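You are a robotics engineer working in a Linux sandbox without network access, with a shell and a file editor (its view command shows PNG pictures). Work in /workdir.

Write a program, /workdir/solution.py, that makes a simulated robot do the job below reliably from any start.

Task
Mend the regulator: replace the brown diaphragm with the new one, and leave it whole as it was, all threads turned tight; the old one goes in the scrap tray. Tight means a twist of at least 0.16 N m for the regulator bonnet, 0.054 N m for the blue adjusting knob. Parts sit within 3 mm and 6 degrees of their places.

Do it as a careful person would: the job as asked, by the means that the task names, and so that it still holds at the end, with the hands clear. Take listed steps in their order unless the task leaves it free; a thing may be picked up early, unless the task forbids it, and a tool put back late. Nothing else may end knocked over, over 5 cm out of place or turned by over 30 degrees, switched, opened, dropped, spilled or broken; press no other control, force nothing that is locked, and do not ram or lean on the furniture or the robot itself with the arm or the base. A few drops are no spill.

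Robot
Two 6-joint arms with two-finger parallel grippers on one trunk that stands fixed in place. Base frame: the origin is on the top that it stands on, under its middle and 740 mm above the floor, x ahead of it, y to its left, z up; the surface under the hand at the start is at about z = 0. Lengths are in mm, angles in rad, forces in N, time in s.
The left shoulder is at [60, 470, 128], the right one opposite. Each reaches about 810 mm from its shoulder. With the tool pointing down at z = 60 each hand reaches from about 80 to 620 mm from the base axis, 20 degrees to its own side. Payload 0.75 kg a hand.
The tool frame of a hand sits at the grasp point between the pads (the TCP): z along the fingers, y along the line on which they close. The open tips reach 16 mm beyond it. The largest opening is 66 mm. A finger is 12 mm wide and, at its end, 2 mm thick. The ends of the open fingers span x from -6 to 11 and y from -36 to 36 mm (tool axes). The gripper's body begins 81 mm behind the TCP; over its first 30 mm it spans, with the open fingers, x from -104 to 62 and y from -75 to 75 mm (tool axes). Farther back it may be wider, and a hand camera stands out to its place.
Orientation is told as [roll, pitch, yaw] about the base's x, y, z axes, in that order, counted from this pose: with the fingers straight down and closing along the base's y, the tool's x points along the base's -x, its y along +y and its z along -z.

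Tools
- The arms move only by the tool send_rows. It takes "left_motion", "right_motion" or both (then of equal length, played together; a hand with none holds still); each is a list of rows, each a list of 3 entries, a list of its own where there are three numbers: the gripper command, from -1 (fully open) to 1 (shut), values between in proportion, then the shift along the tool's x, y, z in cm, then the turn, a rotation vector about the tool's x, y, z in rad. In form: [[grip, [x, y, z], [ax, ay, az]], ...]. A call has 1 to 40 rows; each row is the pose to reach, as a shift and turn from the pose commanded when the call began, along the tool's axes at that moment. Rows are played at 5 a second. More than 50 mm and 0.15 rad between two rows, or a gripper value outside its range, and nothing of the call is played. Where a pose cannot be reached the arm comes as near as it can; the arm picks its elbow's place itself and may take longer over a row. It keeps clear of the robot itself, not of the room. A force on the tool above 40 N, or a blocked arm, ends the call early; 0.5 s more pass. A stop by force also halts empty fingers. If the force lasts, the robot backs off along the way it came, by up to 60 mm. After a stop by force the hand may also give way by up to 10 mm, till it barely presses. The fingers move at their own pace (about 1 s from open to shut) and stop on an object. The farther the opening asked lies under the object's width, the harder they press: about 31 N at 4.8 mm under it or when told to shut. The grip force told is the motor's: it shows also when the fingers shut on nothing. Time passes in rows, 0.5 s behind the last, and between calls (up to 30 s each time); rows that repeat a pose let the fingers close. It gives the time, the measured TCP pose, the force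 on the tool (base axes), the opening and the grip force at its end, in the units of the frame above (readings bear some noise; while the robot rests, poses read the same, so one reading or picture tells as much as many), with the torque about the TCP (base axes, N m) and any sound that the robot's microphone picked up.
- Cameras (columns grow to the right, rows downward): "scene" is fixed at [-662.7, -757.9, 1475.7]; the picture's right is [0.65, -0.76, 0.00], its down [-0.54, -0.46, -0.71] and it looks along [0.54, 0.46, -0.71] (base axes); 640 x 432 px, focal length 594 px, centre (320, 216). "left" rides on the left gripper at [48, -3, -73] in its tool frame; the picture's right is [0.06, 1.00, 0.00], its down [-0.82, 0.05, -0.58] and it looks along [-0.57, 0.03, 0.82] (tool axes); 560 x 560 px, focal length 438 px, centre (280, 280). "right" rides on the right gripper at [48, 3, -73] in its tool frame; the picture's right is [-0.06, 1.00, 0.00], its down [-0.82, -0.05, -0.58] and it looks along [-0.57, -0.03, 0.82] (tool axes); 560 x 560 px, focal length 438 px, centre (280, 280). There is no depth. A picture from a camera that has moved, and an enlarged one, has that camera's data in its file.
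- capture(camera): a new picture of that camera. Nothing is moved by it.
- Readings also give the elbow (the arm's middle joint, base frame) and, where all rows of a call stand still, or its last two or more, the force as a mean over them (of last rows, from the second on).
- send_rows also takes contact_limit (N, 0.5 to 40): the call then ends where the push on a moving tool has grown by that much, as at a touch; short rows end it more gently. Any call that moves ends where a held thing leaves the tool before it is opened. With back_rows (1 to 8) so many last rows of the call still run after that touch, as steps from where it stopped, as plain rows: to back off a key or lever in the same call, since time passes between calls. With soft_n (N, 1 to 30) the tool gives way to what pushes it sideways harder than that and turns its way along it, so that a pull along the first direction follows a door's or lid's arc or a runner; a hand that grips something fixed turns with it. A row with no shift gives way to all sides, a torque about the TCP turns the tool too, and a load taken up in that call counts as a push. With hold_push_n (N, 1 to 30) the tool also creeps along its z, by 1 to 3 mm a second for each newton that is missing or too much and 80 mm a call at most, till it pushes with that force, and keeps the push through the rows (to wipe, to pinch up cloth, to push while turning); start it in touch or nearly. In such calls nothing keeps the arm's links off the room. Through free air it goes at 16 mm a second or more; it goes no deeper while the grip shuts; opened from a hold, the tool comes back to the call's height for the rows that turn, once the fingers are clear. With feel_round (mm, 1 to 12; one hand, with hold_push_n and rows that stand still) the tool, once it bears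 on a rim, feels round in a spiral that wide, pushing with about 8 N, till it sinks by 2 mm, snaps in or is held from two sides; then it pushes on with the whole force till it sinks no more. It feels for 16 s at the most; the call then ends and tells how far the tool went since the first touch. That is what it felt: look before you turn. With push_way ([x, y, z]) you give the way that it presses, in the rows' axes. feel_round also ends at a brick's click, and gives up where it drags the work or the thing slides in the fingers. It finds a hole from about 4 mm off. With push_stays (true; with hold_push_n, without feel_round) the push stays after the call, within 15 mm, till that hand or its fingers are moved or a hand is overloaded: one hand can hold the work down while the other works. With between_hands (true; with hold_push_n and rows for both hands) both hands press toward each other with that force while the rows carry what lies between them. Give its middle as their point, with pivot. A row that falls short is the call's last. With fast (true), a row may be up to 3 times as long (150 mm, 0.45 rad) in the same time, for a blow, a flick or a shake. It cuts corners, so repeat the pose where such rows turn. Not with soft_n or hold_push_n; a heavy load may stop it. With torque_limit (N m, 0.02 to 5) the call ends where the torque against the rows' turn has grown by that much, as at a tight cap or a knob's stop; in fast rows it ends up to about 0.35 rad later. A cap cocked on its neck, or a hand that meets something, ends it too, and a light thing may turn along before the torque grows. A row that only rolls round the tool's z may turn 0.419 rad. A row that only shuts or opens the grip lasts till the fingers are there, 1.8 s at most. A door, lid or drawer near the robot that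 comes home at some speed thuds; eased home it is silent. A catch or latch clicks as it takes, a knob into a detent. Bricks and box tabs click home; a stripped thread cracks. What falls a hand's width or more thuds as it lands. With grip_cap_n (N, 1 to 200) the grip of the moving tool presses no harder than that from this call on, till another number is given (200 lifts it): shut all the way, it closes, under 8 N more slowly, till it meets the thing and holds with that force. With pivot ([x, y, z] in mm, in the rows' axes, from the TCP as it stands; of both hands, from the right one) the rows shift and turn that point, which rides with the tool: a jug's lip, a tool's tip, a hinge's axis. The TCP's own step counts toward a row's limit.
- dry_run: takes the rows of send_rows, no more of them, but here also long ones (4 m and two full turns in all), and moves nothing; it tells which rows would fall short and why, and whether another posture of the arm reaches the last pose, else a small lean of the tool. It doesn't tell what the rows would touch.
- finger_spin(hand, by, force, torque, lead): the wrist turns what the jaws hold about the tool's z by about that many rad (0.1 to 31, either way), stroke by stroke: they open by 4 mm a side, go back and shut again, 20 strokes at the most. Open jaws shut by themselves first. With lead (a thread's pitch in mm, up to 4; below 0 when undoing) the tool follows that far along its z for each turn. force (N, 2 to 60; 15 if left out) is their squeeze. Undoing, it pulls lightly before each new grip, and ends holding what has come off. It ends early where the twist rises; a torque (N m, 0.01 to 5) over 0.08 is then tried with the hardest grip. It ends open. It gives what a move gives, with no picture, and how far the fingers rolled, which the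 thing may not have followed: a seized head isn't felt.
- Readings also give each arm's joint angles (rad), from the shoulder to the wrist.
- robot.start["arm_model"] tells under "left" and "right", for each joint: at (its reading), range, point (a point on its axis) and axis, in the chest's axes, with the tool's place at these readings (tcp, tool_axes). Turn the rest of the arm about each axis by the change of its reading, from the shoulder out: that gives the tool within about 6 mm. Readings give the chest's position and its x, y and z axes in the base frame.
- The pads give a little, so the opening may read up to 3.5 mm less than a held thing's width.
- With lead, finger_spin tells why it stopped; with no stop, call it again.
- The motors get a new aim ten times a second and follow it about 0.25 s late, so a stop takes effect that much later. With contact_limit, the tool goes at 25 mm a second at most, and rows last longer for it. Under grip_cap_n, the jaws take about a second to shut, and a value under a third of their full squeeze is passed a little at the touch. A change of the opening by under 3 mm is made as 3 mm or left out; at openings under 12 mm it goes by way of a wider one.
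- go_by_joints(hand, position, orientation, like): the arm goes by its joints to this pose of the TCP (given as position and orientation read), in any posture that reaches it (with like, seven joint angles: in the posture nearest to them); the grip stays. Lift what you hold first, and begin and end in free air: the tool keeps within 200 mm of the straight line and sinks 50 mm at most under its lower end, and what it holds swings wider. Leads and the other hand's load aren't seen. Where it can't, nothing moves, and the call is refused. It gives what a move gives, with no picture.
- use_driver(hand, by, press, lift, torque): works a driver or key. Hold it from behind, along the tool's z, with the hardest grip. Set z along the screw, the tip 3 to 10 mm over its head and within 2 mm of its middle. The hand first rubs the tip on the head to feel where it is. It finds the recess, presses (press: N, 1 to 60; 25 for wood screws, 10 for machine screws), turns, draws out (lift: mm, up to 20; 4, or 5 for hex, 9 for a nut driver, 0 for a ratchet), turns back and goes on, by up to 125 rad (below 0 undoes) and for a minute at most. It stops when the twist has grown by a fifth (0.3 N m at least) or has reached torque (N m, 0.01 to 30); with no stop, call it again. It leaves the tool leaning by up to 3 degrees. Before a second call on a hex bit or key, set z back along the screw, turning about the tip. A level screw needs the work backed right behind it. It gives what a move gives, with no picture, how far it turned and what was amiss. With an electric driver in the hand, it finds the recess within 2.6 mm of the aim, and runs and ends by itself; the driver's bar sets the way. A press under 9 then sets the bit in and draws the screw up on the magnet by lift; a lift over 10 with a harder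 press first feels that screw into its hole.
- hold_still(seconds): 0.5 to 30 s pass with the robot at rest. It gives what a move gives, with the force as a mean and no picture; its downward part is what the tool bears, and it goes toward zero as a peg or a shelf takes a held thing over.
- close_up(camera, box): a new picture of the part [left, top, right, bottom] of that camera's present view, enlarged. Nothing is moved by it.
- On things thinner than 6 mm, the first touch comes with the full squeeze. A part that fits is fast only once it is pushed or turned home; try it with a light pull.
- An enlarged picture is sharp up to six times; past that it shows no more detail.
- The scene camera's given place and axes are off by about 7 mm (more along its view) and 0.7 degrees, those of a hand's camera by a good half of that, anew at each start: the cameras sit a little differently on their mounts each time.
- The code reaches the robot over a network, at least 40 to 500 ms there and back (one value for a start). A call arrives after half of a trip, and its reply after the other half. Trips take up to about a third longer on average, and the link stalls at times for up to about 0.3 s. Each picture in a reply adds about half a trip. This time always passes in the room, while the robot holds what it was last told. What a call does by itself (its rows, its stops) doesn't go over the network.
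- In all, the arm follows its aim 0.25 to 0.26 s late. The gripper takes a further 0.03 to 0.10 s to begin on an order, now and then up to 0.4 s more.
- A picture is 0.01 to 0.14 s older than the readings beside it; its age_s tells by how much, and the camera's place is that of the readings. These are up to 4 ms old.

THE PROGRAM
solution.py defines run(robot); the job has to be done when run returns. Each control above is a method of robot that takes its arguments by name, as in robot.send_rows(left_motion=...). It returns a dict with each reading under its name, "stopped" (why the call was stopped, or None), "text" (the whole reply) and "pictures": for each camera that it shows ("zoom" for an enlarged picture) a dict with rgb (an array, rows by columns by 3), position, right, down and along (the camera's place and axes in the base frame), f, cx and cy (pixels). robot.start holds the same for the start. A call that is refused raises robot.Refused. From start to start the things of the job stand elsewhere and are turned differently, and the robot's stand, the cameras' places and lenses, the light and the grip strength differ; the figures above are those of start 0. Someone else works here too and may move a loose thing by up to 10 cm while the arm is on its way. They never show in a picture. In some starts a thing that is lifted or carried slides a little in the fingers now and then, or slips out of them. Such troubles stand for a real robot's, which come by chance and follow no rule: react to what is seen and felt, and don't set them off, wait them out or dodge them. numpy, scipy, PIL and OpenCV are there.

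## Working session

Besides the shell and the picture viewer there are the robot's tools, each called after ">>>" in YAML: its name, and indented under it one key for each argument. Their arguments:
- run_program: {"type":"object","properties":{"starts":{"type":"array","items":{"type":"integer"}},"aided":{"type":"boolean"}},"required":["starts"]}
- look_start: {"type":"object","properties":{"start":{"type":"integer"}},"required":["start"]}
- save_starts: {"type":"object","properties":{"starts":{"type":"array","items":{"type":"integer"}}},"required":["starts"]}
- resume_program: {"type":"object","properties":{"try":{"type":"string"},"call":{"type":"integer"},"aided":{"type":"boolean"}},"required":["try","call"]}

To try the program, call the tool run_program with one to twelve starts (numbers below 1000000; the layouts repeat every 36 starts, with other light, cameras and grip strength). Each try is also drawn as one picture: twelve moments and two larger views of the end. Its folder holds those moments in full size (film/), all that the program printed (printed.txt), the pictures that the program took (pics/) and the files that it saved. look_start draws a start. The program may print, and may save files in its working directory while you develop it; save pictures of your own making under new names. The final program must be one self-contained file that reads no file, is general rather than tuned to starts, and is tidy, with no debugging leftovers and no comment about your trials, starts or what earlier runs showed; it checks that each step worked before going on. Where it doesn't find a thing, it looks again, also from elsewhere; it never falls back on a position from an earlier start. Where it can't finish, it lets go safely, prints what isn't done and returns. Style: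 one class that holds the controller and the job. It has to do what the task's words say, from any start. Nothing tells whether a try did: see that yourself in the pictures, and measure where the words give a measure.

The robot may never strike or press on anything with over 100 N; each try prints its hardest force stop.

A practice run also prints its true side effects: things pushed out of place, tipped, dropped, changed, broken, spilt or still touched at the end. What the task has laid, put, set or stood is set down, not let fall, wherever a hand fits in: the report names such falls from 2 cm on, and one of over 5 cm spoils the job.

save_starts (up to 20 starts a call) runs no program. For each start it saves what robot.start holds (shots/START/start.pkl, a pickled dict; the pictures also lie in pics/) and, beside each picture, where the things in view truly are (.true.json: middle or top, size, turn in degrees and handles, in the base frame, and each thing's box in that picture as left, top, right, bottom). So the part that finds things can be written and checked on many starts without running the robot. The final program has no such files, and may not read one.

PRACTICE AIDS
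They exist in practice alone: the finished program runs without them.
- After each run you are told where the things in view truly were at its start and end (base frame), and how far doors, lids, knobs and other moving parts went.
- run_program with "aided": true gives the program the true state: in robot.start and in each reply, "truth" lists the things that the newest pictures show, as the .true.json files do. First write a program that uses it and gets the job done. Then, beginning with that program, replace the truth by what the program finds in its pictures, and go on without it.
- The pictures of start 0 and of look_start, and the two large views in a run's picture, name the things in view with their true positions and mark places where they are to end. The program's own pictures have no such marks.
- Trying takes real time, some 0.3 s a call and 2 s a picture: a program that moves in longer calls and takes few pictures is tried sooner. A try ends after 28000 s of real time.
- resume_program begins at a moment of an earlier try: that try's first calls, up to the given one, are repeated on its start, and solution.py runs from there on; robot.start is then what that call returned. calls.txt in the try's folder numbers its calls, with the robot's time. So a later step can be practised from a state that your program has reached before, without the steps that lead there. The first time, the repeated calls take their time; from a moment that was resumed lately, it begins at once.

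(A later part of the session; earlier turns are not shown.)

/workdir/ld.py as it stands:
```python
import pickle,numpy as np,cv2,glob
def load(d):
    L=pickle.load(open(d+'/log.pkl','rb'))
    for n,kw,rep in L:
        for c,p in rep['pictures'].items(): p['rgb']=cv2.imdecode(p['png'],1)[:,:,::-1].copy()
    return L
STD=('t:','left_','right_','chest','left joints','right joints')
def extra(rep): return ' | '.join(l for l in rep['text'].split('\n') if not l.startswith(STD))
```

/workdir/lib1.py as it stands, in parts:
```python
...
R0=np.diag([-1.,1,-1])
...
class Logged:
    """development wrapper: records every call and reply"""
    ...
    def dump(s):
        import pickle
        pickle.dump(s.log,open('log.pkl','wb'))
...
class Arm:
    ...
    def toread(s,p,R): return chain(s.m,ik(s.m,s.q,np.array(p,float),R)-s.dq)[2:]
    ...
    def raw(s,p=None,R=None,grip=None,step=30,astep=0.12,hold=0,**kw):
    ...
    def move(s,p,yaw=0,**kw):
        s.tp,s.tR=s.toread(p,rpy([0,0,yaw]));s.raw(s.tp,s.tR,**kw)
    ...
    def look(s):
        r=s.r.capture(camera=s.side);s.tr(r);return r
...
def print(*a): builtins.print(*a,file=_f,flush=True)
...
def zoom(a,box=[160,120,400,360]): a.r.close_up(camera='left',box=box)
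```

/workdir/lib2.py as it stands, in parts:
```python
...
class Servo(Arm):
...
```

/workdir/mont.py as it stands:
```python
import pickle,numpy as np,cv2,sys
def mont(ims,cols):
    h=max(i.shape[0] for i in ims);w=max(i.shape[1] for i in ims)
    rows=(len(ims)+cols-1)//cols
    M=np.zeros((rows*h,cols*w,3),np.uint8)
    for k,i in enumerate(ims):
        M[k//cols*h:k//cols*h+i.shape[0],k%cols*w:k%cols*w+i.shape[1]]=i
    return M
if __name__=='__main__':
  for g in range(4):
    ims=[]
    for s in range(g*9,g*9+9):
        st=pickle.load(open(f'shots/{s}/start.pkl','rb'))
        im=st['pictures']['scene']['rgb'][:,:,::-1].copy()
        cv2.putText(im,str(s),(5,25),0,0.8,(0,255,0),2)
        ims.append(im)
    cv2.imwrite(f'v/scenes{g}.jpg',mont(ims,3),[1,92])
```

View /workdir/v/a.jpg

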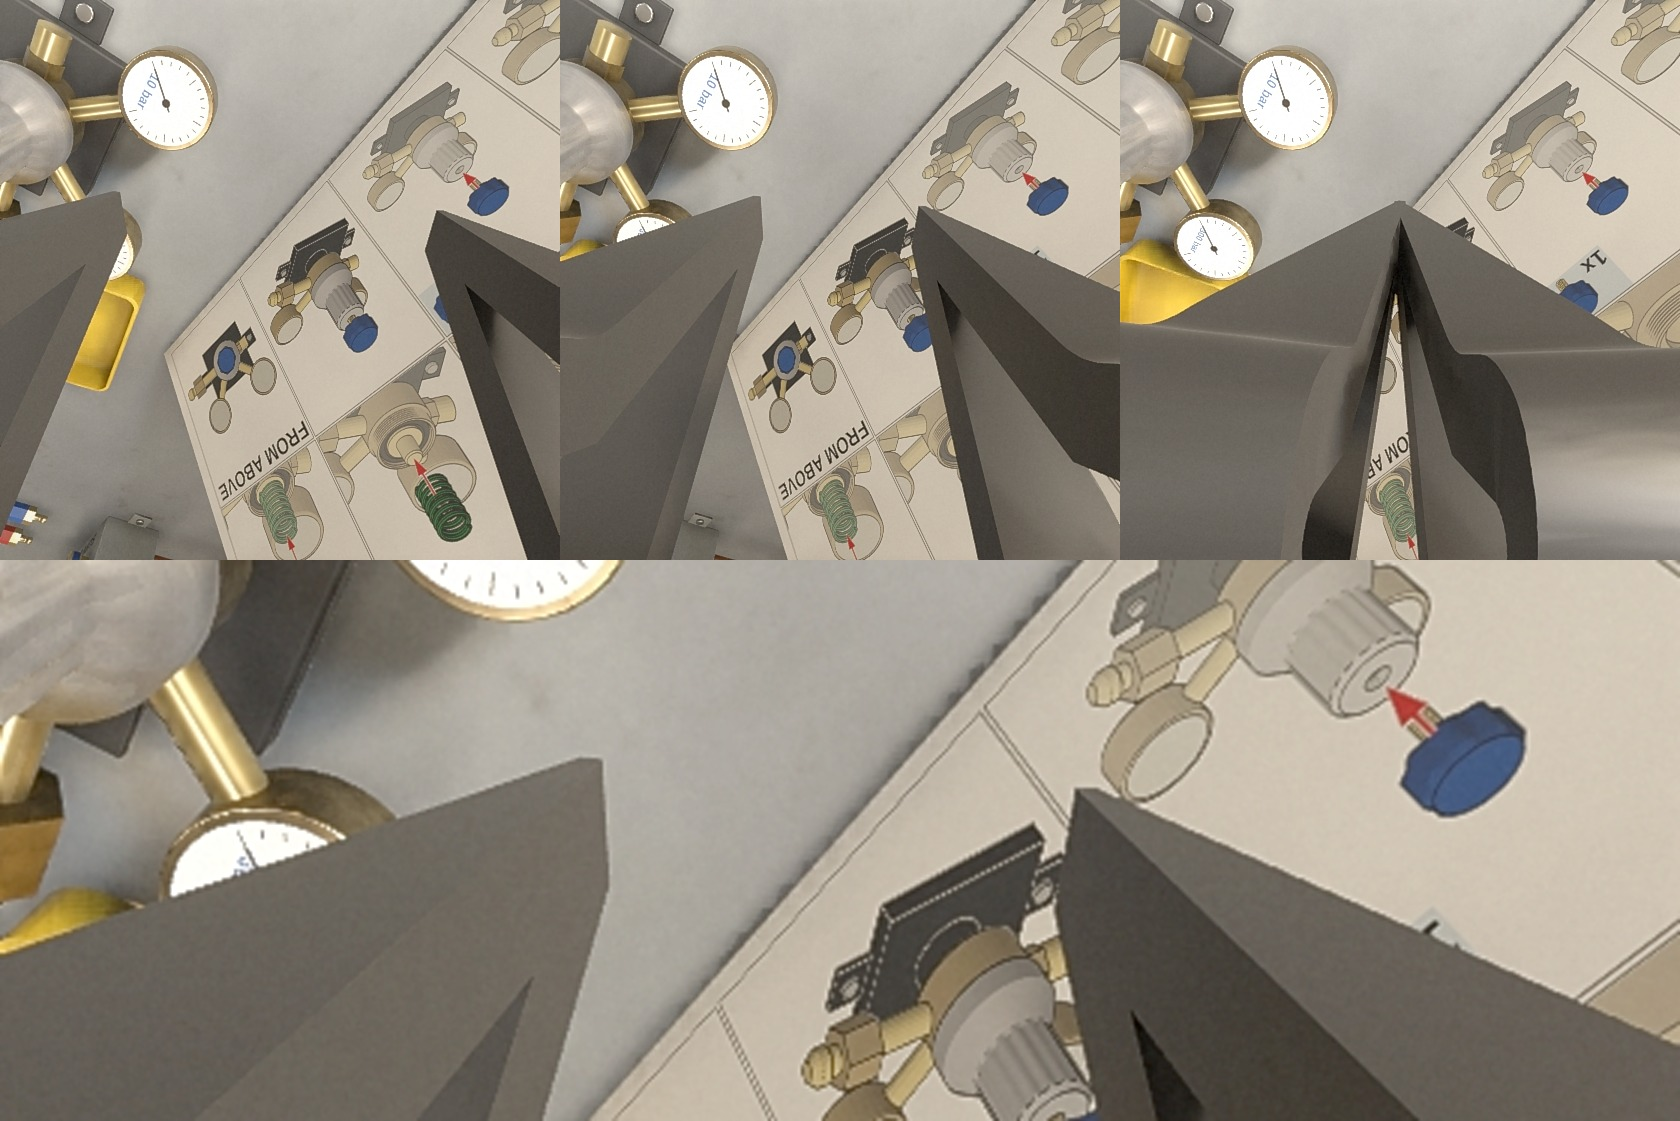

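View /workdir/v/b.jpg

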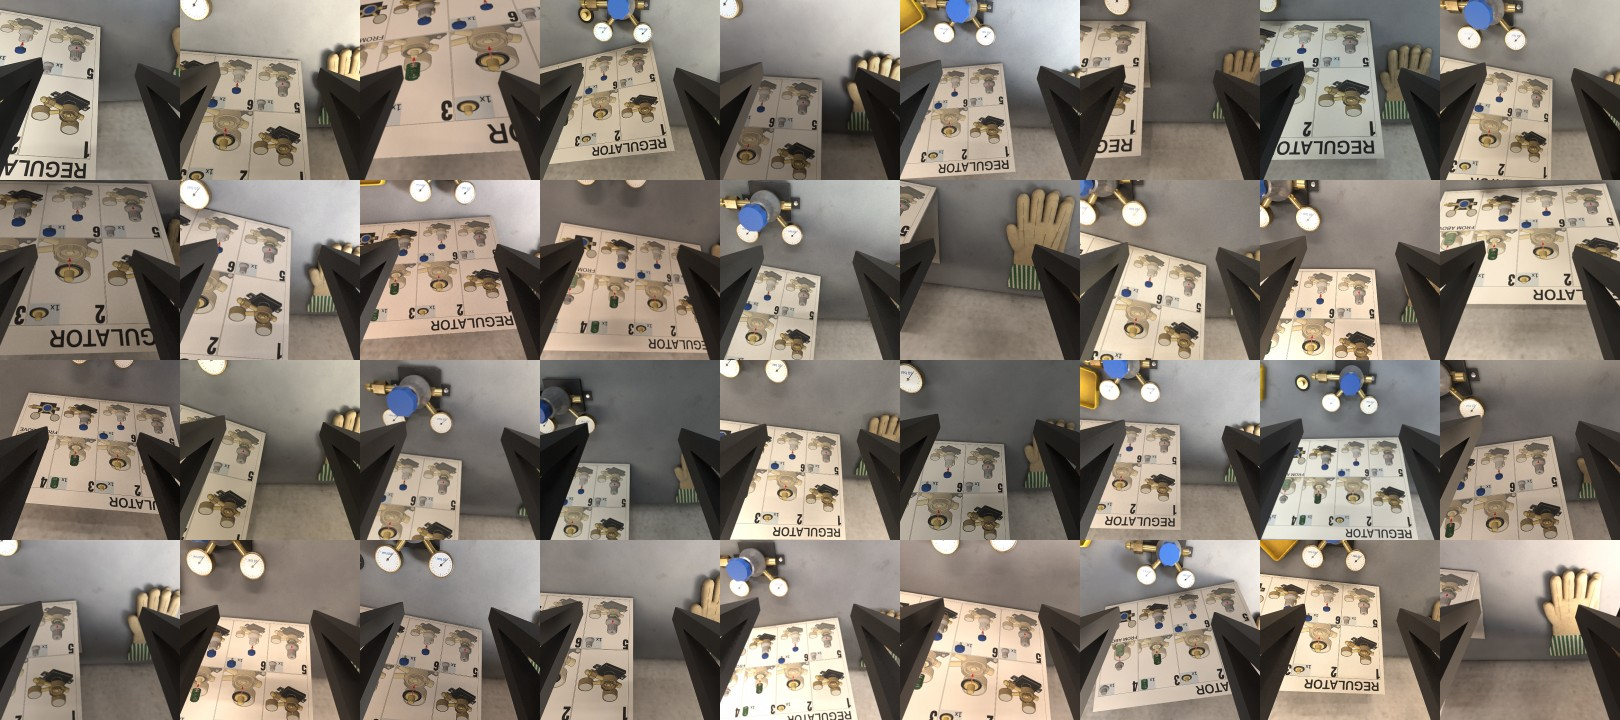

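```bash
mkdir -p /workdir/dev && cd /workdir && cat > core.py <<'E'
import cv2, numpy as np
from types import SimpleNamespace as Record
from scipy.ndimage import map_coordinates
from scipy.optimize import least_squares
from scipy.spatial.transform import Rotation
np.set_printoptions(suppress=True,precision=2,linewidth=200)
DOWN = np.diag([-1.0, 1.0, -1.0])
def turn(v): return Rotation.from_rotvec(v).as_matrix()
def rotvec(R): return Rotation.from_matrix(R).as_rotvec()
def pose(p=(0,0,0),R=np.eye(3)):
    T=np.eye(4);T[:3,:3]=R;T[:3,3]=p;return T
def apply(T,P): return np.asarray(P,float)@T[:3,:3].T+T[:3,3]
inv=np.linalg.inv
def unit(v): return v/np.linalg.norm(v,axis=-1,keepdims=True)
def read_pose(rep,side='left'): return pose(rep[side+'_position'],Rotation.from_euler('xyz',rep[side+'_orientation']).as_matrix()@DOWN)
def cam_pose(p):
    u,_,v=np.linalg.svd(np.c_[p['right'],p['down'],p['along']]);return pose(p['position'],u@v)
JI=[0,1,3,4,5,6]
def chain(m,q):
    T=pose((0,0,128));A=[];P=[]
    for k,j in enumerate(JI):
        a=unit(np.array(m['axis'][j]));p=np.array(m['point'][j])
        A.append(T[:3,:3]@a);P.append(apply(T,p));Q=turn(a*(q[k]-m['at'][j]))
        T=T@pose(p-Q@p,Q)
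    u,_,v=np.linalg.svd(np.array(m['tool_axes']).T)
    return T@pose(m['tcp'],u@v),np.array(A),np.array(P)
def gap6(A,B): return np.r_[A[:3,3]-B[:3,3],rotvec(A[:3,:3]@B[:3,:3].T)]
def ik(m,G,q):
    q=np.array(q,float)
    for i in range(40):
        T,A,P=chain(m,q);d=np.linalg.solve(np.vstack([np.cross(A,T[:3,3]-P).T,A.T]),gap6(G,T));q+=d/max(1,np.abs(d).max()/.3)
        if np.abs(d).max()<1e-6:break
    return q
def channels(rgb,gain=(1,1,1)):
    r,g,b=np.moveaxis(rgb.astype(np.float32)/np.float32(gain),2,0);s=r+g+b+30
    return dict(dark=-np.log(s/3+10),white=b/200,blue=3*(b-r)/s,green=5*(g-(r+b)/2)/s,brown=12*(r-g-.35*(r-b))/s,yellow=3*((r+g)/2-b)/s)
def project(v,X):
    q=apply(inv(v.cam),X);return q[...,:2]/q[...,2:]*v.f+v.c
def line(a,b,n,ch):
    a,b=np.array(a,float),np.array(b,float);return np.linspace(a,b,n),np.tile(unit(b-a),(n,1)),[ch]*n
def ring(r,z,ch,sense=1,centre=(0,0),mid=0,span=np.pi,n=48):
    a=mid+np.linspace(-span,span,n,endpoint=False)+span/n;e=np.c_[np.cos(a),np.sin(a),0*a]
    return e*r+[*centre,z],sense*np.cross([0,0,1],e),[ch]*n
def join(parts): return [np.concatenate(x) for x in zip(*parts)]
def find_edges(v,T,model,reach):
    P,Tn,ch=model;X=apply(T,P);u=project(v,X);t=unit(project(v,apply(T,P+Tn*.1))-u);n=np.c_[-t[:,1],t[:,0]]
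    s=np.arange(-reach-1,reach+1.01,.5);S=np.zeros((len(P),len(s)))
    for c in set(ch):
        i=ch==c
        for w in(-1,0,1):
            q=u[i,None]+n[i,None]*s[:,None]+t[i,None]*w
            S[i]+=map_coordinates(v.ch[c],[q[...,1],q[...,0]],order=1,mode='nearest')/3
    g=S[:,:-4]-S[:,4:];s=s[2:-2]
    j=np.clip(g.argmax(1),1,len(s)-2);r=np.arange(len(P));a,b,d=g[r,j-1],g[r,j],g[r,j+1]
    off=s[j]+.5*np.clip((a-d)/(2*(a-2*b+d)-1e-9),-1,1)
    h,w=v.ch['dark'].shape
    ok=(b>.1)&(b>=a)&(b>=d)&(u>3).all(1)&(u<[w-4,h-4]).all(1)
    return ok,u+n*off[:,None],n
def mkview(p,cam):
    return Record(rgb=p['rgb'],ch=channels(p['rgb']),cam=cam,f=p['f'],c=np.array([p['cx']-.5,p['cy']-.5]))
def draw(v,items,z=2,gam=.8):
    im=cv2.resize((255*(v.rgb[:,:,::-1]/255.)**gam).astype(np.uint8),None,fx=z,fy=z,interpolation=cv2.INTER_CUBIC)
    for (X,col) in items:
        for q in (project(v,X)+.5)*z-.5:
            if np.abs(q).max()<1e4:cv2.circle(im,(int(round(q[0])),int(round(q[1]))),1,col,-1)
    return im
E
cat > fing.py <<'E'
from core import *
from ld import load
from mont import mont
g=lambda L,i:list(L[i][2]['pictures'].values())[0]
M0={'8':(5.5,-.8,-7.3),'1':(-1.2,.7,4.9),'4':(1.2,.3,-.6)}
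V=[]
for k,s in enumerate(M0):
    L=load('runs/005_start'+s);st=L[0][2]
    mount=inv(read_pose(st))@cam_pose(st['pictures']['left'])
    if k==0:print(mount)
    idx=[i for i,l in enumerate(L) if l[0]=='capture' and 'left' in l[2]['pictures']]
    p=dict(g(L,idx[0]));p['rgb']=np.mean([g(L,i)['rgb'] for i in idx[:-2]],0)
    for pp,gap in((p,L[idx[0]-1][2]['left_finger_gap']),(g(L,idx[-2]),L[idx[-2]-1][2]['left_finger_gap']),(g(L,idx[-1]),0.)):
        v=mkview(pp,mount);v.gap=gap;v.k=k;v.mount=mount;V.append(v)
def fmodel(x,gap,inner=True):
    B,B2,A,C,C2=x.reshape(5,3);parts=[]
    for s in(-1,1):
        f=lambda p:np.array([p[0],s*(p[1]+gap/2),p[2]])
        segs=[(B2,B,24)]+([(A,C,10),(C,C2,30)] if inner else [])
        for a,b,n in segs:
            a,b=f(a+(b-a)*.08),f(b+(a-b)*.08)
            parts.append(line(a,b,n,'dark') if s>0 else line(b,a,n,'dark'))
    return join(parts)
x0=np.array([[6,2,16],[10,17,-10],[6,0,16],[-6,0,16],[-10,0,-40]],float).ravel()
m0=np.array(list(M0.values()),float)
y=np.r_[x0,m0.ravel(),np.zeros(9)]
def cam(v,y): return pose(v.mount[:3,3]+y[15:24].reshape(3,3)[v.k],turn(np.radians(y[24:].reshape(3,3)[v.k]))@v.mount[:3,:3])
for reach in(25,15,8,4,3,2):
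    ms=[]
    for v in V:
        v.cam=cam(v,y);ms.append(find_edges(v,np.eye(4),fmodel(y[:15],v.gap,v.gap>1),reach))
    def res(y):
        r=[]
        for v,(ok,m,n) in zip(V,ms):
            v.cam=cam(v,y);r.append(((project(v,fmodel(y[:15],v.gap,v.gap>1)[0])-m)*n).sum(1)[ok])
        w=np.array([[.3,.3,10],[.05,.05,3],[.3,1,10],[.3,1,10],[.05,.5,3]]).ravel()
        return np.r_[np.concatenate(r),(y[:15]-x0)*w,(y[15:24]-m0.ravel())*.5,y[24:]*5]
    s=least_squares(res,y,loss='soft_l1',f_scale=max(.4,reach/6));y=s.x
    print(reach,np.median(np.abs(s.fun)),len(s.fun))
print(y[:15].reshape(5,3));print(y[15:24].reshape(3,3));print(y[24:].reshape(3,3))
res(y)
cv2.imwrite('v/a.jpg',mont([draw(v,[(fmodel(y[:15],v.gap,v.gap>1)[0],(0,0,255))],1) for v in V],3),[1,92])
E
python3 fing.py
```

```text
[[  0.06  -0.82  -0.57  47.48]
 [  1.     0.05   0.03  -3.49]
 [ -0.    -0.58   0.82 -73.36]
 [  0.     0.     0.     1.  ]]
25 0.784386846281981 919
15 1.1275713575317092 753
8 0.668119669054224 784
4 0.25673564840511565 671
3 0.20958173094465782 632
2 0.1623454508497466 682
[[  7.87  -0.95  16.  ]
 [ 12.34  13.4  -10.  ]
 [  6.11  -0.06  16.01]
 [ -2.88  -0.1   15.99]
 [-22.69   5.55 -39.99]]
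[[ 4.71 -0.28 -6.51]
 [-0.48  0.32  6.06]
 [-8.76  2.09 -3.63]]
[[-0.25 -0.01 -0.56]
 [-0.07 -0.58 -0.14]
 [ 1.43  5.8   0.49]]
```

View /workdir/v/a.jpg

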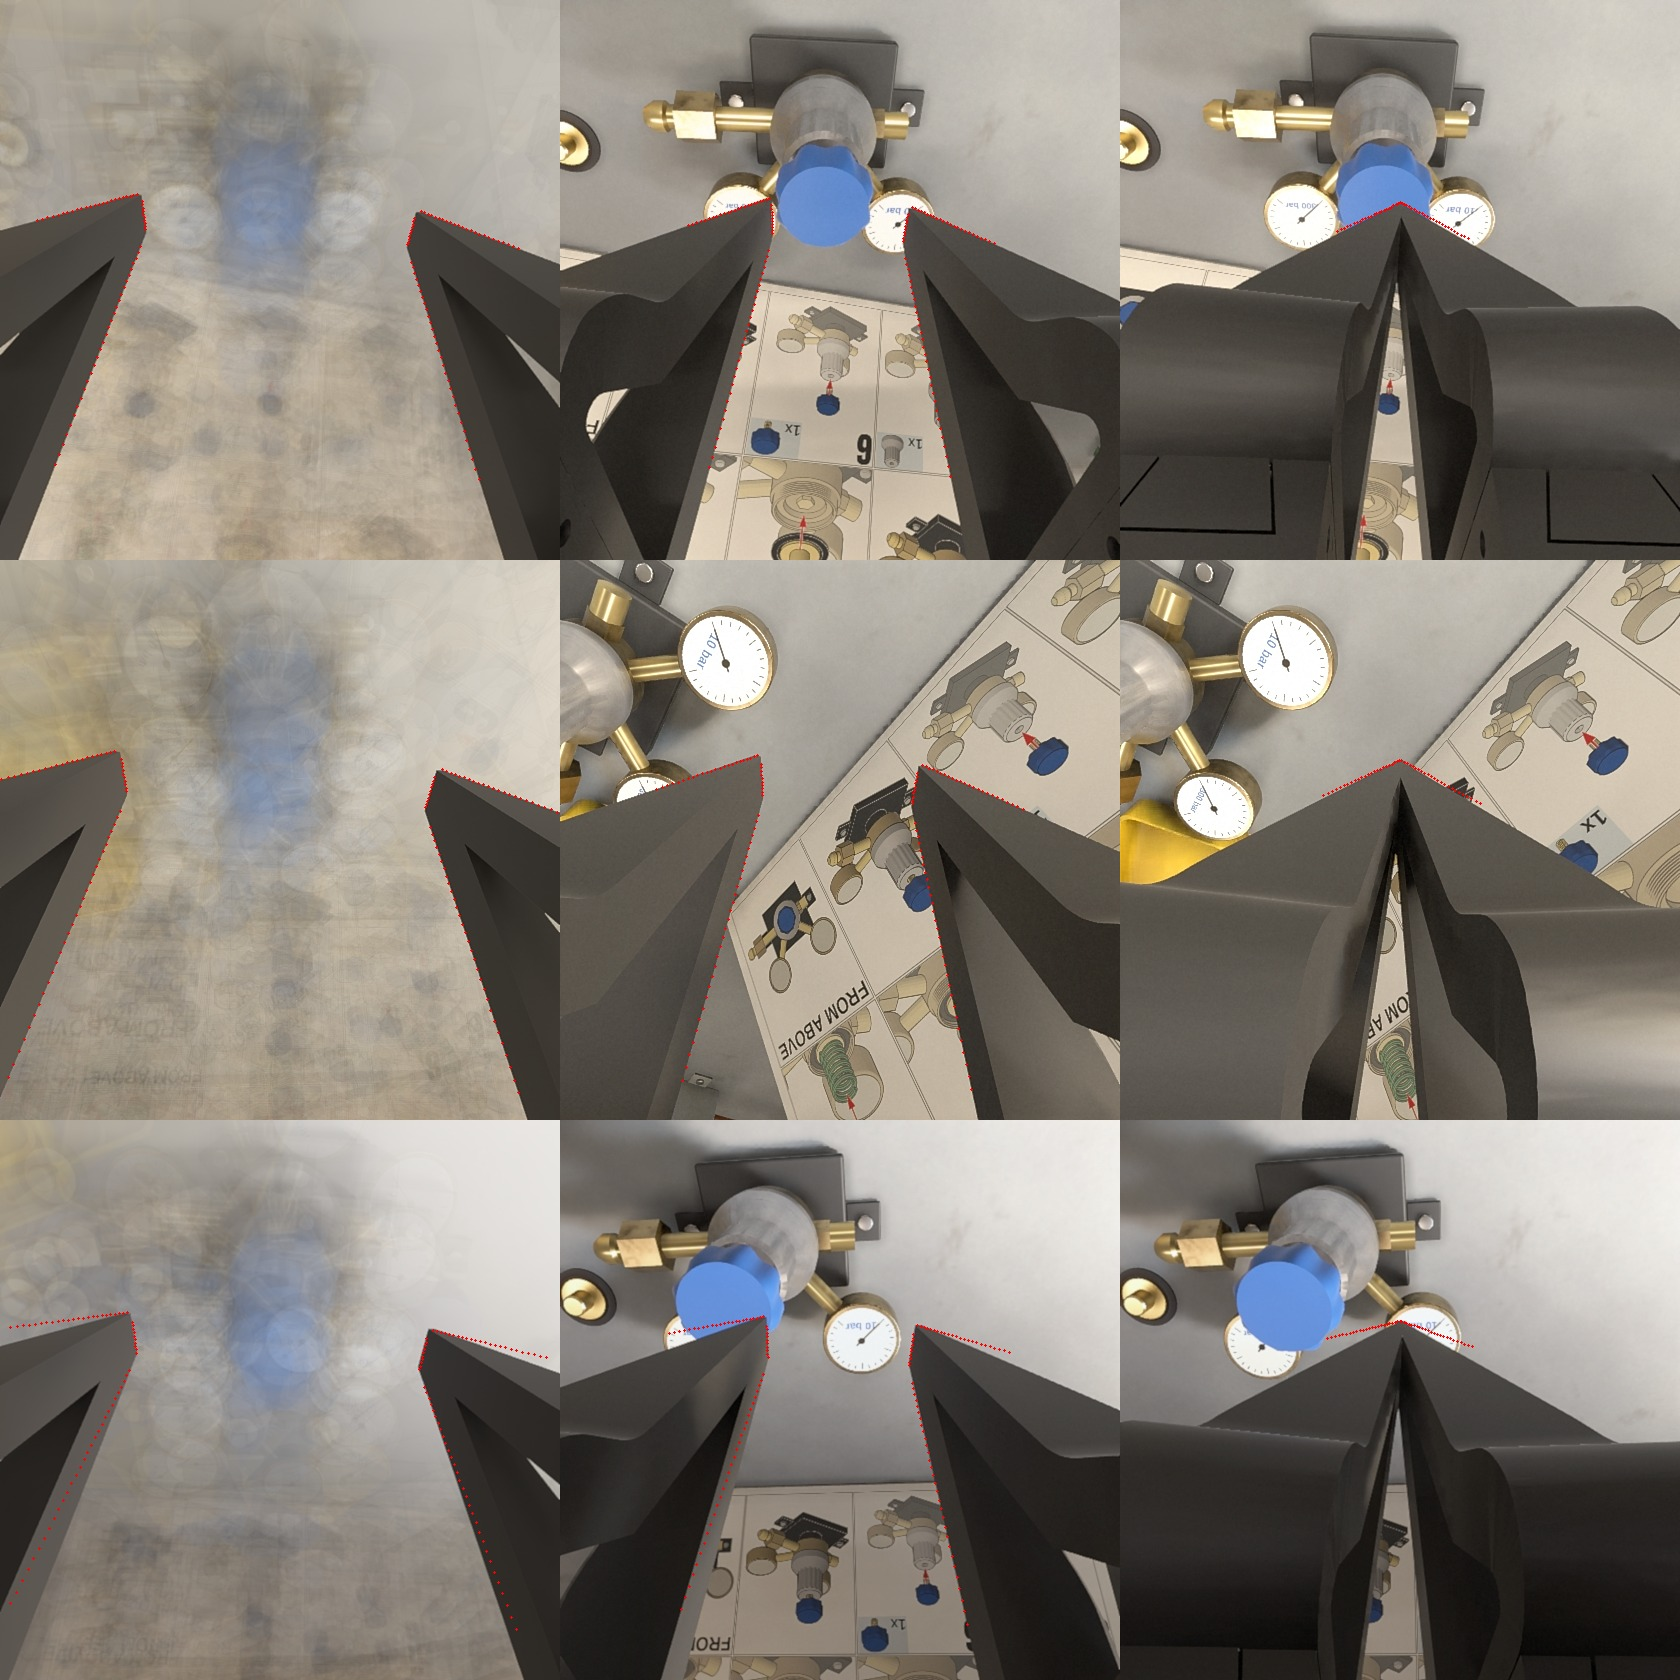

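```bash
cd /workdir && sed -i 's/^x0=.*/x0=np.array([[6.5,1.5,16],[13,13.4,-10],[6,0,16],[-4,0,16],[-22.7,5.5,-40]],float).ravel()/; s/for reach in(25,15,8,4,3,2)/for reach in(10,10,8,6,4,3,2,2)/; s/w=np.array(\[\[.3,.3,10\],\[.05,.05,3\],\[.3,1,10\],\[.3,1,10\],\[.05,.5,3\]\])/w=np.array([[.3,.3,10],[.05,.05,3],[.3,1,10],[.3,1,10],[.05,.05,3]])/; s/(y\[15:24\]-m0.ravel())\*.5,y\[24:\]\*5/(y[15:24]-m0.ravel())*.7,y[24:]*(3 if reach<4 else 30)/' fing.py && python3 fing.py
```

```text
[[  0.06  -0.82  -0.57  47.48]
 [  1.     0.05   0.03  -3.49]
 [ -0.    -0.58   0.82 -73.36]
 [  0.     0.     0.     1.  ]]
10 0.36832436551452696 877
10 0.28550931080886943 935
8 0.264668522933206 931
6 0.25679334505766355 931
4 0.24392534211296055 929
3 0.1804858694559301 925
2 0.1551081984710667 918
2 0.15248230306366972 916
[[  8.37  -0.39  16.  ]
 [ 13.52  11.39 -10.  ]
 [  5.95  -0.05  16.01]
 [ -2.12  -0.12  15.98]
 [-22.42   5.57 -40.  ]]
[[ 4.83 -0.29 -6.79]
 [-0.31  0.33  5.75]
 [ 0.51 -1.37  0.53]]
[[-0.26  0.33 -0.57]
 [-0.07 -0.22 -0.13]
 [-0.48  0.03  0.1 ]]
```

```bash
cd /workdir && cat ba3.py | head -50
```

```text
from trk import *
import pickle,sys
import scipy.sparse as sp
from scipy.sparse.linalg import spsolve
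np.set_printoptions(suppress=True,precision=2,linewidth=200)
D=pickle.load(open('ba1.pkl','rb'))
G=dict(gx=62.3,gy=52.3,gz=50.5,gr=22.1,px=40,py=45,pz=10,pb=.3,tx=12,ty=67.2,tz=1.5,kr=19.5)
sift=cv2.SIFT_create(1500,contrastThreshold=.02)
keys=['gx','gy','gz','gr','px','pz','pb','tx','ty','tz']
def skew(v): 
    z=0*v[:,0];return np.stack([np.c_[z,-v[:,2],v[:,1]],np.c_[v[:,2],z,-v[:,0]],np.c_[-v[:,1],v[:,0],z]],1)
def jac(X,c,R,p):
    d=X-c;q=d@R;f=p['f'];z=0*q[:,0]
    A=np.stack([np.c_[f/q[:,2],z,-f*q[:,0]/q[:,2]**2],np.c_[z,f/q[:,2],-f*q[:,1]/q[:,2]**2]],1)@R.T
    return A,np.concatenate([-A,A@skew(d)/200],2)
out={}
for run,reg in(('005_start8',[300,270,0]),('005_start1',[250,70,0]),('005_start4',[300,120,0])):
    L=load('runs/'+run);V=[]
    for v in D[run]:
        if v['n']<60: continue
        v['p']=p=L[v['i']][2]['pictures']['left']
        v['c'],v['R']=fit(p,v['c'],v['R'],G,[3,2],knob=False)[:2]
        k,v['d']=sift.detectAndCompute(cv2.cvtColor(p['rgb'],cv2.COLOR_RGB2GRAY),(~fingermask(p)).astype(np.uint8));v['k']=np.array([a.pt for a in k])-.25
        V.append(v)
    par={}
    def find(a):
        while par.setdefault(a,a)!=a:a=par[a]
        return a
    bf=cv2.BFMatcher()
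    for a in range(len(V)):
        for b in range(a):
            m=[x for x,y in bf.knnMatch(V[a]['d'],V[b]['d'],2) if x.distance<.65*y.distance]
            if len(m)<15: continue
            pa=V[a]['k'][[x.queryIdx for x in m]];pb=V[b]['k'][[x.trainIdx for x in m]]
            H,inl=cv2.findHomography(pa,pb,cv2.RANSAC,1.0)
            if H is None or inl.sum()<15: continue
            for x,o in zip(m,inl[:,0]):
                if o: par[find((a,x.queryIdx))]=find((b,x.trainIdx))
    T={}
    for a in list(par): T.setdefault(find(a),[]).append(a)
    T=[t for t in T.values() if len(t)>=4 and len({a for a,_ in t})==len(t)]
    X=[];O=[]
    for t in T:
        A=np.zeros((3,3));b=np.zeros(3)
        for a,k in t:
            v=V[a];d=v['R']@np.r_[(v['k'][k]-279.5)/v['p']['f'],1];d/=np.linalg.norm(d);M=np.eye(3)-np.outer(d,d);A+=M;b+=M@v['c']
        if np.linalg.eigvalsh(A)[0]<.01: continue
        x=np.linalg.solve(A,b)
        if x[0]<60 or x[0]>500: continue
        O+=[(a,len(X),*V[a]['k'][k]) for a,k in t];X.append(x)
```

```bash
cd /workdir && cat >> core.py <<'E'
FINGER=np.array([[13.5,11.4,-10],[8.4,-.4,16],[6,0,16],[-2.1,-.1,16],[-22.4,5.6,-40]])
def finger_corners(gap,s): return FINGER*[1,s,1]+[0,s*gap/2,0]
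def finger_edges(gap):
    parts=[]
    for s in(-1,1):
        c=finger_corners(gap,s)
        for i,n in((0,20),(2,10),(3,24)):
            a,b=c[i]+(c[i+1]-c[i])*.1,c[i+1]+(c[i]-c[i+1])*.1
            parts.append(line(*(a,b)[::s],n,'dark'))
    return join(parts)
def finger_mask(v,gap):
    m=np.zeros(v.rgb.shape[:2],np.uint8)
    for s in(-1,1):
        c=project(v,apply(v.tool,finger_corners(gap,s)))
        far=lambda a,b:a+unit(b-a)*3000
        cv2.fillPoly(m,[np.int32([far(c[1],c[0]),c[1],c[2],c[3],far(c[3],c[4])])],1)
    return cv2.dilate(m,np.ones((int(v.f/60),)*2,np.uint8))>0
G=dict(gx=62.3,gy=52.2,gz=50.4,gr=22.2,px=40,py=45,pz=10,pb=.3,tx=12,ty=67.1,tz=1.8)
DISCS=np.array([(0,0,z,30) for z in range(15,80,8)]+[(0,0,z,22.5) for z in range(80,153,8)]
  +[(0,y,z,15 if y<-60 else 9) for y in range(-106,52,7) for z in(33,40,47)]
  +[(.766*d,s*.643*d,40,7) for d in range(30,60,5) for s in(-1,1)]+[(62.3,s*52.2,z,26) for z in(32,40,48) for s in(-1,1)],float)
def unhidden(model,eye,D):
    P=model[0];t=(D[:,2]-eye[2])/(P[:,2:]-eye[2]);q=eye[:2]+(P[:,None,:2]-eye[:2])*t[...,None]
    ok=~((t>0)&(t<1)&(np.linalg.norm(q-D[:,:2],axis=2)<D[:,3])).any(1)
    return [x[ok] for x in model]
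def reg_edges(eye,G=G,cull=True):
    parts=[ring(G['gr'],G['gz'],'white',centre=(G['gx'],s*G['gy']),n=36) for s in(-1,1)]
    def side(a,b,top,n,bev=0):
        a,b=np.array([*a,0.]),np.array([*b,0.]);out=np.cross(unit(b-a),[0,0,1])
        z=0 if (eye-a)@out>0 else top
        parts.append(line(a+[0,0,z],b+[0,0,z],n,'dark'))
    px,py,tx,ty=G['px'],G['py'],G['tx'],G['ty']
    for s in(-1,1):
        for a,b,top,n in(((px,-41),(px,41),G['pz'],24),((36,py),(16,py),G['pz'],8),((-16,py),(-36,py),G['pz'],8),((tx,50),(tx,64),G['tz'],6),((-tx,64),(-tx,50),G['tz'],6),((9,ty),(-9,ty),G['tz'],7)):
            side(np.multiply(a,s),np.multiply(b,s),top,n)
    m=join(parts)
    return unhidden(m,eye,DISCS) if cull else m
def fit(v,shape,T,sigma,reaches,mask=True):
    T0=T;W=1/np.array(sigma,float)**2;h,w=v.rgb.shape[:2]
    for reach in reaches:
        model=shape(apply(inv(T),v.cam[:3,3]));u=project(v,apply(T,model[0]))
        seen=(u>3).all(1)&(u<[w-4,h-4]).all(1)
        if mask: seen[seen]=~v.mask[u[seen,1].astype(int),u[seen,0].astype(int)]
        if seen.sum()<10: return Record(pose=T0,hits=0,share=0)
        model=[x[seen] for x in model];px=v.f/np.linalg.norm(T[:3,3]-v.cam[:3,3])
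        ok,m,n=find_edges(v,T,model,max(2,round(reach*px)));scale=max(.4,reach*px/6)
        for _ in range(4):
            X=apply(T,model[0]);q=apply(inv(v.cam),X);r=((project(v,X)-m)*n).sum(1)
            d=np.c_[n,-(n*q[:,:2]).sum(1)/q[:,2]]*v.f/q[:,2:]@v.cam[:3,:3].T
            J=np.c_[d,np.cross(X-T[:3,3],d)];wt=ok/(scale**2+r*r)/4
            H=J.T@(J*wt[:,None])+np.diag(W)
            x=-np.linalg.solve(H,J.T@(wt*r)+W*gap6(T,T0))
            T=pose(T[:3,3]+x[:3],turn(x[3:])@T[:3,:3])
    good=ok&(np.abs(r)<max(.8,.25*px))
    return Record(pose=T,hits=int(good.sum()),share=good.mean(),sd=np.sqrt(np.diag(inv(H))),ok=ok,m=m,n=n,model=model,good=good,r=r)
class Cal:
    def __init__(s,start):
        s.m=start['arm_model']['left'];s.mount0=inv(read_pose(start))@cam_pose(start['pictures']['left']);s.x=np.zeros(12);s.sights=[];s.tips=None
    def mount(s,x): return pose(s.mount0[:3,3]+x[6:9],turn(x[9:12])@s.mount0[:3,:3])
    def view(s,p,rep):
        v=mkview(p,None);v.q=ik(s.m,cam_pose(p)@inv(s.mount0),np.array(rep['left_joint angles'])[JI]);v.gap=rep['left_finger_gap'];s.place(v);return v
    def place(s,v):
        v.tool=chain(s.m,v.q+s.x[:6])[0];v.cam=v.tool@s.mount(s.x);v.mask=finger_mask(v,v.gap)
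    def solve(s,reg):
        def res(y):
            R=pose(y[12:15],turn([0,0,y[15]]));M=s.mount(y)
            r=[gap6(chain(s.m,q+y[:6])[0]@M@T,R)/[.5,.5,.5,.003,.003,.003] for q,T in s.sights]
            if s.tips is not None: r.append((apply(M,s.tips)-[0,0,16])/.3)
            return np.r_[np.concatenate(r),y[:12]/np.r_[[.025]*3,[.05]*3,[4]*3,[.006]*3],y[14]/1]
        o=least_squares(res,np.r_[s.x,reg[:3,3],np.arctan2(reg[1,0],reg[0,0])],x_scale=np.r_[[.01]*6,[1]*3,[.01]*3,1,1,1,.01],loss='soft_l1',f_scale=2)
        s.x=o.x[:12];s.res=o.fun
        return pose(o.x[12:15],turn([0,0,o.x[15]]))
def logviews(L,cal):
    rep=L[0][2]
    for i,(n,k,r) in enumerate(L):
        if 'left_position' in r: rep=r
        if n in('capture','close_up') and k['camera']=='left': yield i,list(r['pictures'].values())[0],rep
E
cat > cal1.py <<'E'
from core import *
from ld import load
from mont import mont
import pickle,time
out={}
for s,xy in(('8',(300,270)),('1',(250,70)),('4',(300,120))):
    L=load('runs/005_start'+s);cal=Cal(L[0][2]);PV=list(logviews(L,cal))[:-2]
    old={v['i']:v for v in pickle.load(open('ba3.pkl','rb'))['005_start'+s]}
    reg=pose((*xy,0));t=time.time()
    p=dict(PV[0][1]);p['rgb']=np.mean([x[1]['rgb'] for x in PV],0);v=cal.view(p,PV[0][2])
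    v.cam=pose((0,0,-16))@cal.mount0
    f=fit(v,lambda e:[finger_edges(v.gap)[0]-[0,0,16],*finger_edges(v.gap)[1:]],np.eye(4),[5,5,5,.005,.005,.005],[9,6,3,1.5,.7,.4],mask=False)
    print('fingers',f.pose[:3,3],f.share,np.degrees(rotvec(f.pose[:3,:3])));cal.tips=apply(inv(v.cam),f.pose[:3,3])
    for i,p,rep in PV:
        if i not in old or old[i]['nf']<20:continue
        v=cal.view(p,rep);T=v.cam@inv(pose(old[i]['c']+np.array([*xy,0])*0,old[i]['R']))
        if np.linalg.norm(T[:2,3]-xy)>100: T=T@reg
        f=fit(v,reg_edges,T,[20,20,20,.05,.05,.05],[3,1.5,1,1])
        if f.hits>50: cal.sights.append((v.q,inv(v.cam)@f.pose))
    for tips in(None,cal.tips):
        cal.tips=tips;reg=cal.solve(reg)
        print(s,len(cal.sights),'dq',np.degrees(cal.x[:6]),'mount',cal.x[6:9],np.degrees(cal.x[9:]),'reg',reg[:3,3],np.degrees(rotvec(reg[:3,:3])))
    print(cal.res[:6*len(cal.sights)].reshape(-1,6).std(0)*[.5,.5,.5,.17,.17,.17],time.time()-t)
    out[s]=(cal,reg)
pickle.dump(out,open('cal1.pkl','wb'))
E
python3 cal1.py
```

```text
fingers [-5.43 -0.63  6.62] 1.0 [ 0.26 -0.24  0.59]
8 25 dq [ 0.03  0.06  0.22 -2.86 -0.75  0.15] mount [ 6.09 -0.5  -7.67] [-0.19  0.3  -0.  ] reg [305.21 275.26   0.43] [0.   0.   0.83]
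8 25 dq [-0.01  0.05  0.14 -2.92 -0.68  0.12] mount [ 5.48 -0.   -7.04] [-0.15  0.36 -0.  ] reg [305.97 275.89   0.21] [0.   0.   0.83]
[0.43 0.22 0.34 0.09 0.15 0.04] 2.021913766860962
fingers [ 0.57 -0.5  -5.53] 1.0 [0.13 0.21 0.22]
1 23 dq [ 0.07 -0.06  0.39 -1.14  0.07 -2.51] mount [-0.49  0.96  3.78] [0.14 0.06 0.03] reg [251.12  71.33   0.17] [0.   0.   0.39]
1 23 dq [ 0.07 -0.06  0.27 -1.13  0.16 -2.51] mount [-0.57  0.74  5.21] [0.11 0.07 0.03] reg [251.13  71.11  -0.59] [0.   0.   0.39]
[0.44 0.21 0.52 0.12 0.23 0.08] 1.7328953742980957
fingers [-0.61  0.76 -0.44] 1.0 [ 0.53 -0.   -0.01]
4 22 dq [ 0.11 -0.21  0.05  2.48 -0.18 -0.78] mount [ 0.44  0.81 -2.17] [-0.09  0.55  0.01] reg [293.87 115.2    0.11] [ 0.    0.   -0.93]
4 22 dq [ 0.08 -0.37  0.07  2.47 -0.21 -0.7 ] mount [-0.23 -0.53 -0.33] [-0.23  0.65  0.01] reg [294.49 114.47  -0.76] [ 0.    0.   -0.84]
[0.5  0.36 0.68 0.2  0.31 0.14] 1.6655166149139404
```

```bash
cd /workdir && cat > geo1.py <<'E'
from core import *
from ld import load
from mont import mont
import pickle
C=pickle.load(open('cal1.pkl','rb'));cal,reg=C['8']
ims=[]
for run,ids in(('013_start8',(42,43,61,62)),('018_start8',None)):
    L=load('runs/'+run)
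    for i,p,rep in logviews(L,cal):
        if ids is None: print(i,L[i][0],end='; ');continue
        if i not in ids: continue
        v=cal.view(p,rep)
        if L[i][0]=='capture':
            f=fit(v,reg_edges,reg,[5,5,5,.003,.003,.003],[4,2,1,1]);print(i,f.pose[:3,3]-reg[:3,3],f.hits,f.share,f.sd[:3]);T=f.pose
            ims.append(draw(v,[(apply(T,f.model[0][f.good]),(0,255,0)),(apply(T,f.model[0][~f.good]),(0,0,255))],3)[:750,:1680])
        else:
            ims.append(draw(v,[(apply(T,ring(r,z,'dark')[0]),c) for r,z,c in((23,62,(0,255,0)),(26,62,(255,0,0)))]+[(apply(T,reg_edges(apply(inv(T),v.cam[:3,3]))[0]),(0,0,255))],1.5))
cv2.imwrite('v/a.jpg',np.vstack([ims[0],np.hstack([ims[1],ims[3]])]),[1,92])
E
python3 geo1.py
```

```text
42 [ 0.09 -0.19 -0.03] 49 0.8305084745762712 [0.06 0.08 0.28]
61 [-0.06 -0.19  0.1 ] 56 0.8484848484848485 [0.06 0.08 0.28]
4 capture; 10 capture; 13 capture; 17 capture; 18 close_up; 20 capture; 22 capture; 24 capture; 25 close_up; 27 capture; 29 capture; 30 close_up; 36 capture; 40 capture; 42 capture; 48 capture; 51 capture; 53 capture; 56 capture; 57 close_up; 59 capture; 60 close_up; 64 capture; 65 close_up; 72 capture; 73 close_up; 75 capture; 77 capture; 78 close_up; 
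```

View /workdir/v/a.jpg

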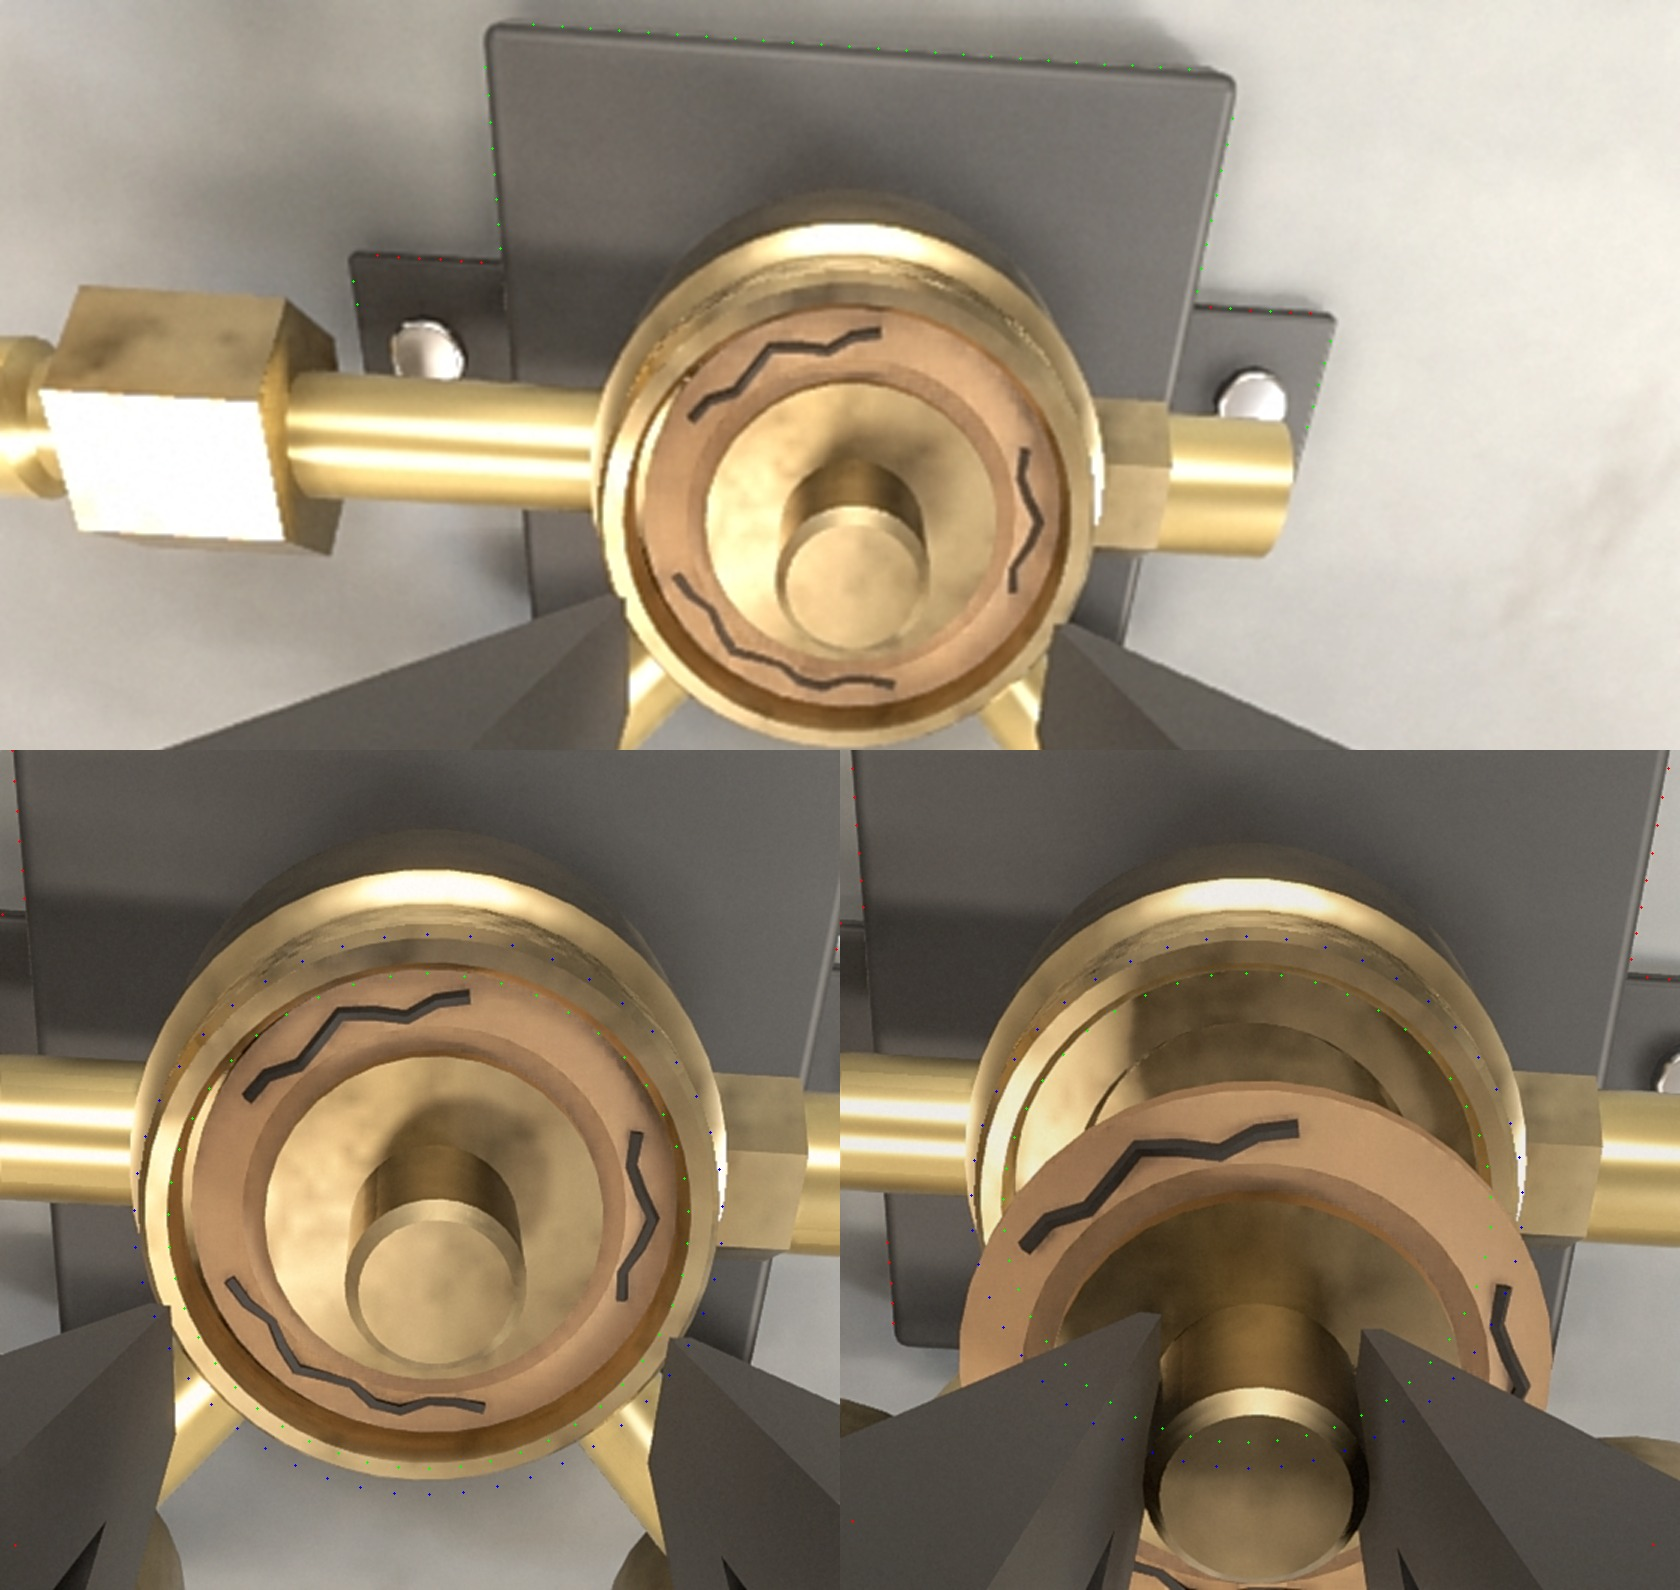

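```bash
cd /workdir; cat lib1.py lib2.py > solution.py; cat >> solution.py <<'E'
def run(robot):
    robot=Logged(robot)
    a=Servo(robot,[1.28,0.13,0.32,-2.77,-0.77,0.53])
    def view(c,z,yaw,pitch=0,back=0,zm=[120,0,440,320]):
        R=Rot.from_euler('z',yaw).as_matrix()@Rot.from_euler('y',-pitch).as_matrix()@R0
        p=np.array([*c,z])-R[:,2]*back
        a.raw(*a.toread(p,R),hold=3);a.look();zoom(a,zm)
    try:
        a.grip=-1;a.move([300,270,150])
        for z in(135,185):
            for yaw in np.linspace(-3.2,2.0,7)[::1 if z<150 else -1]:
                view((300,270),z,yaw)
        a.move([300,270,185])
        view((300,270),60,0,.5,70);view((300,270),60,0,.8,70)
        a.move([300,270,185]);a.move([201,329,150])
        for yaw in(-1.5,0,1.2): view((201,329),60,yaw)
        a.move([201,329,150]);view((201,329),25,-.9,.5,50)
        a.move([201,329,150]);a.move([206,198,150])
        for yaw in(-1.5,0,1.2): view((206,198),125,yaw)
        a.move([206,198,170]);view((206,198),60,-.8,.6,80)
    finally: robot.dump()
E
```

```text
(no output)
```

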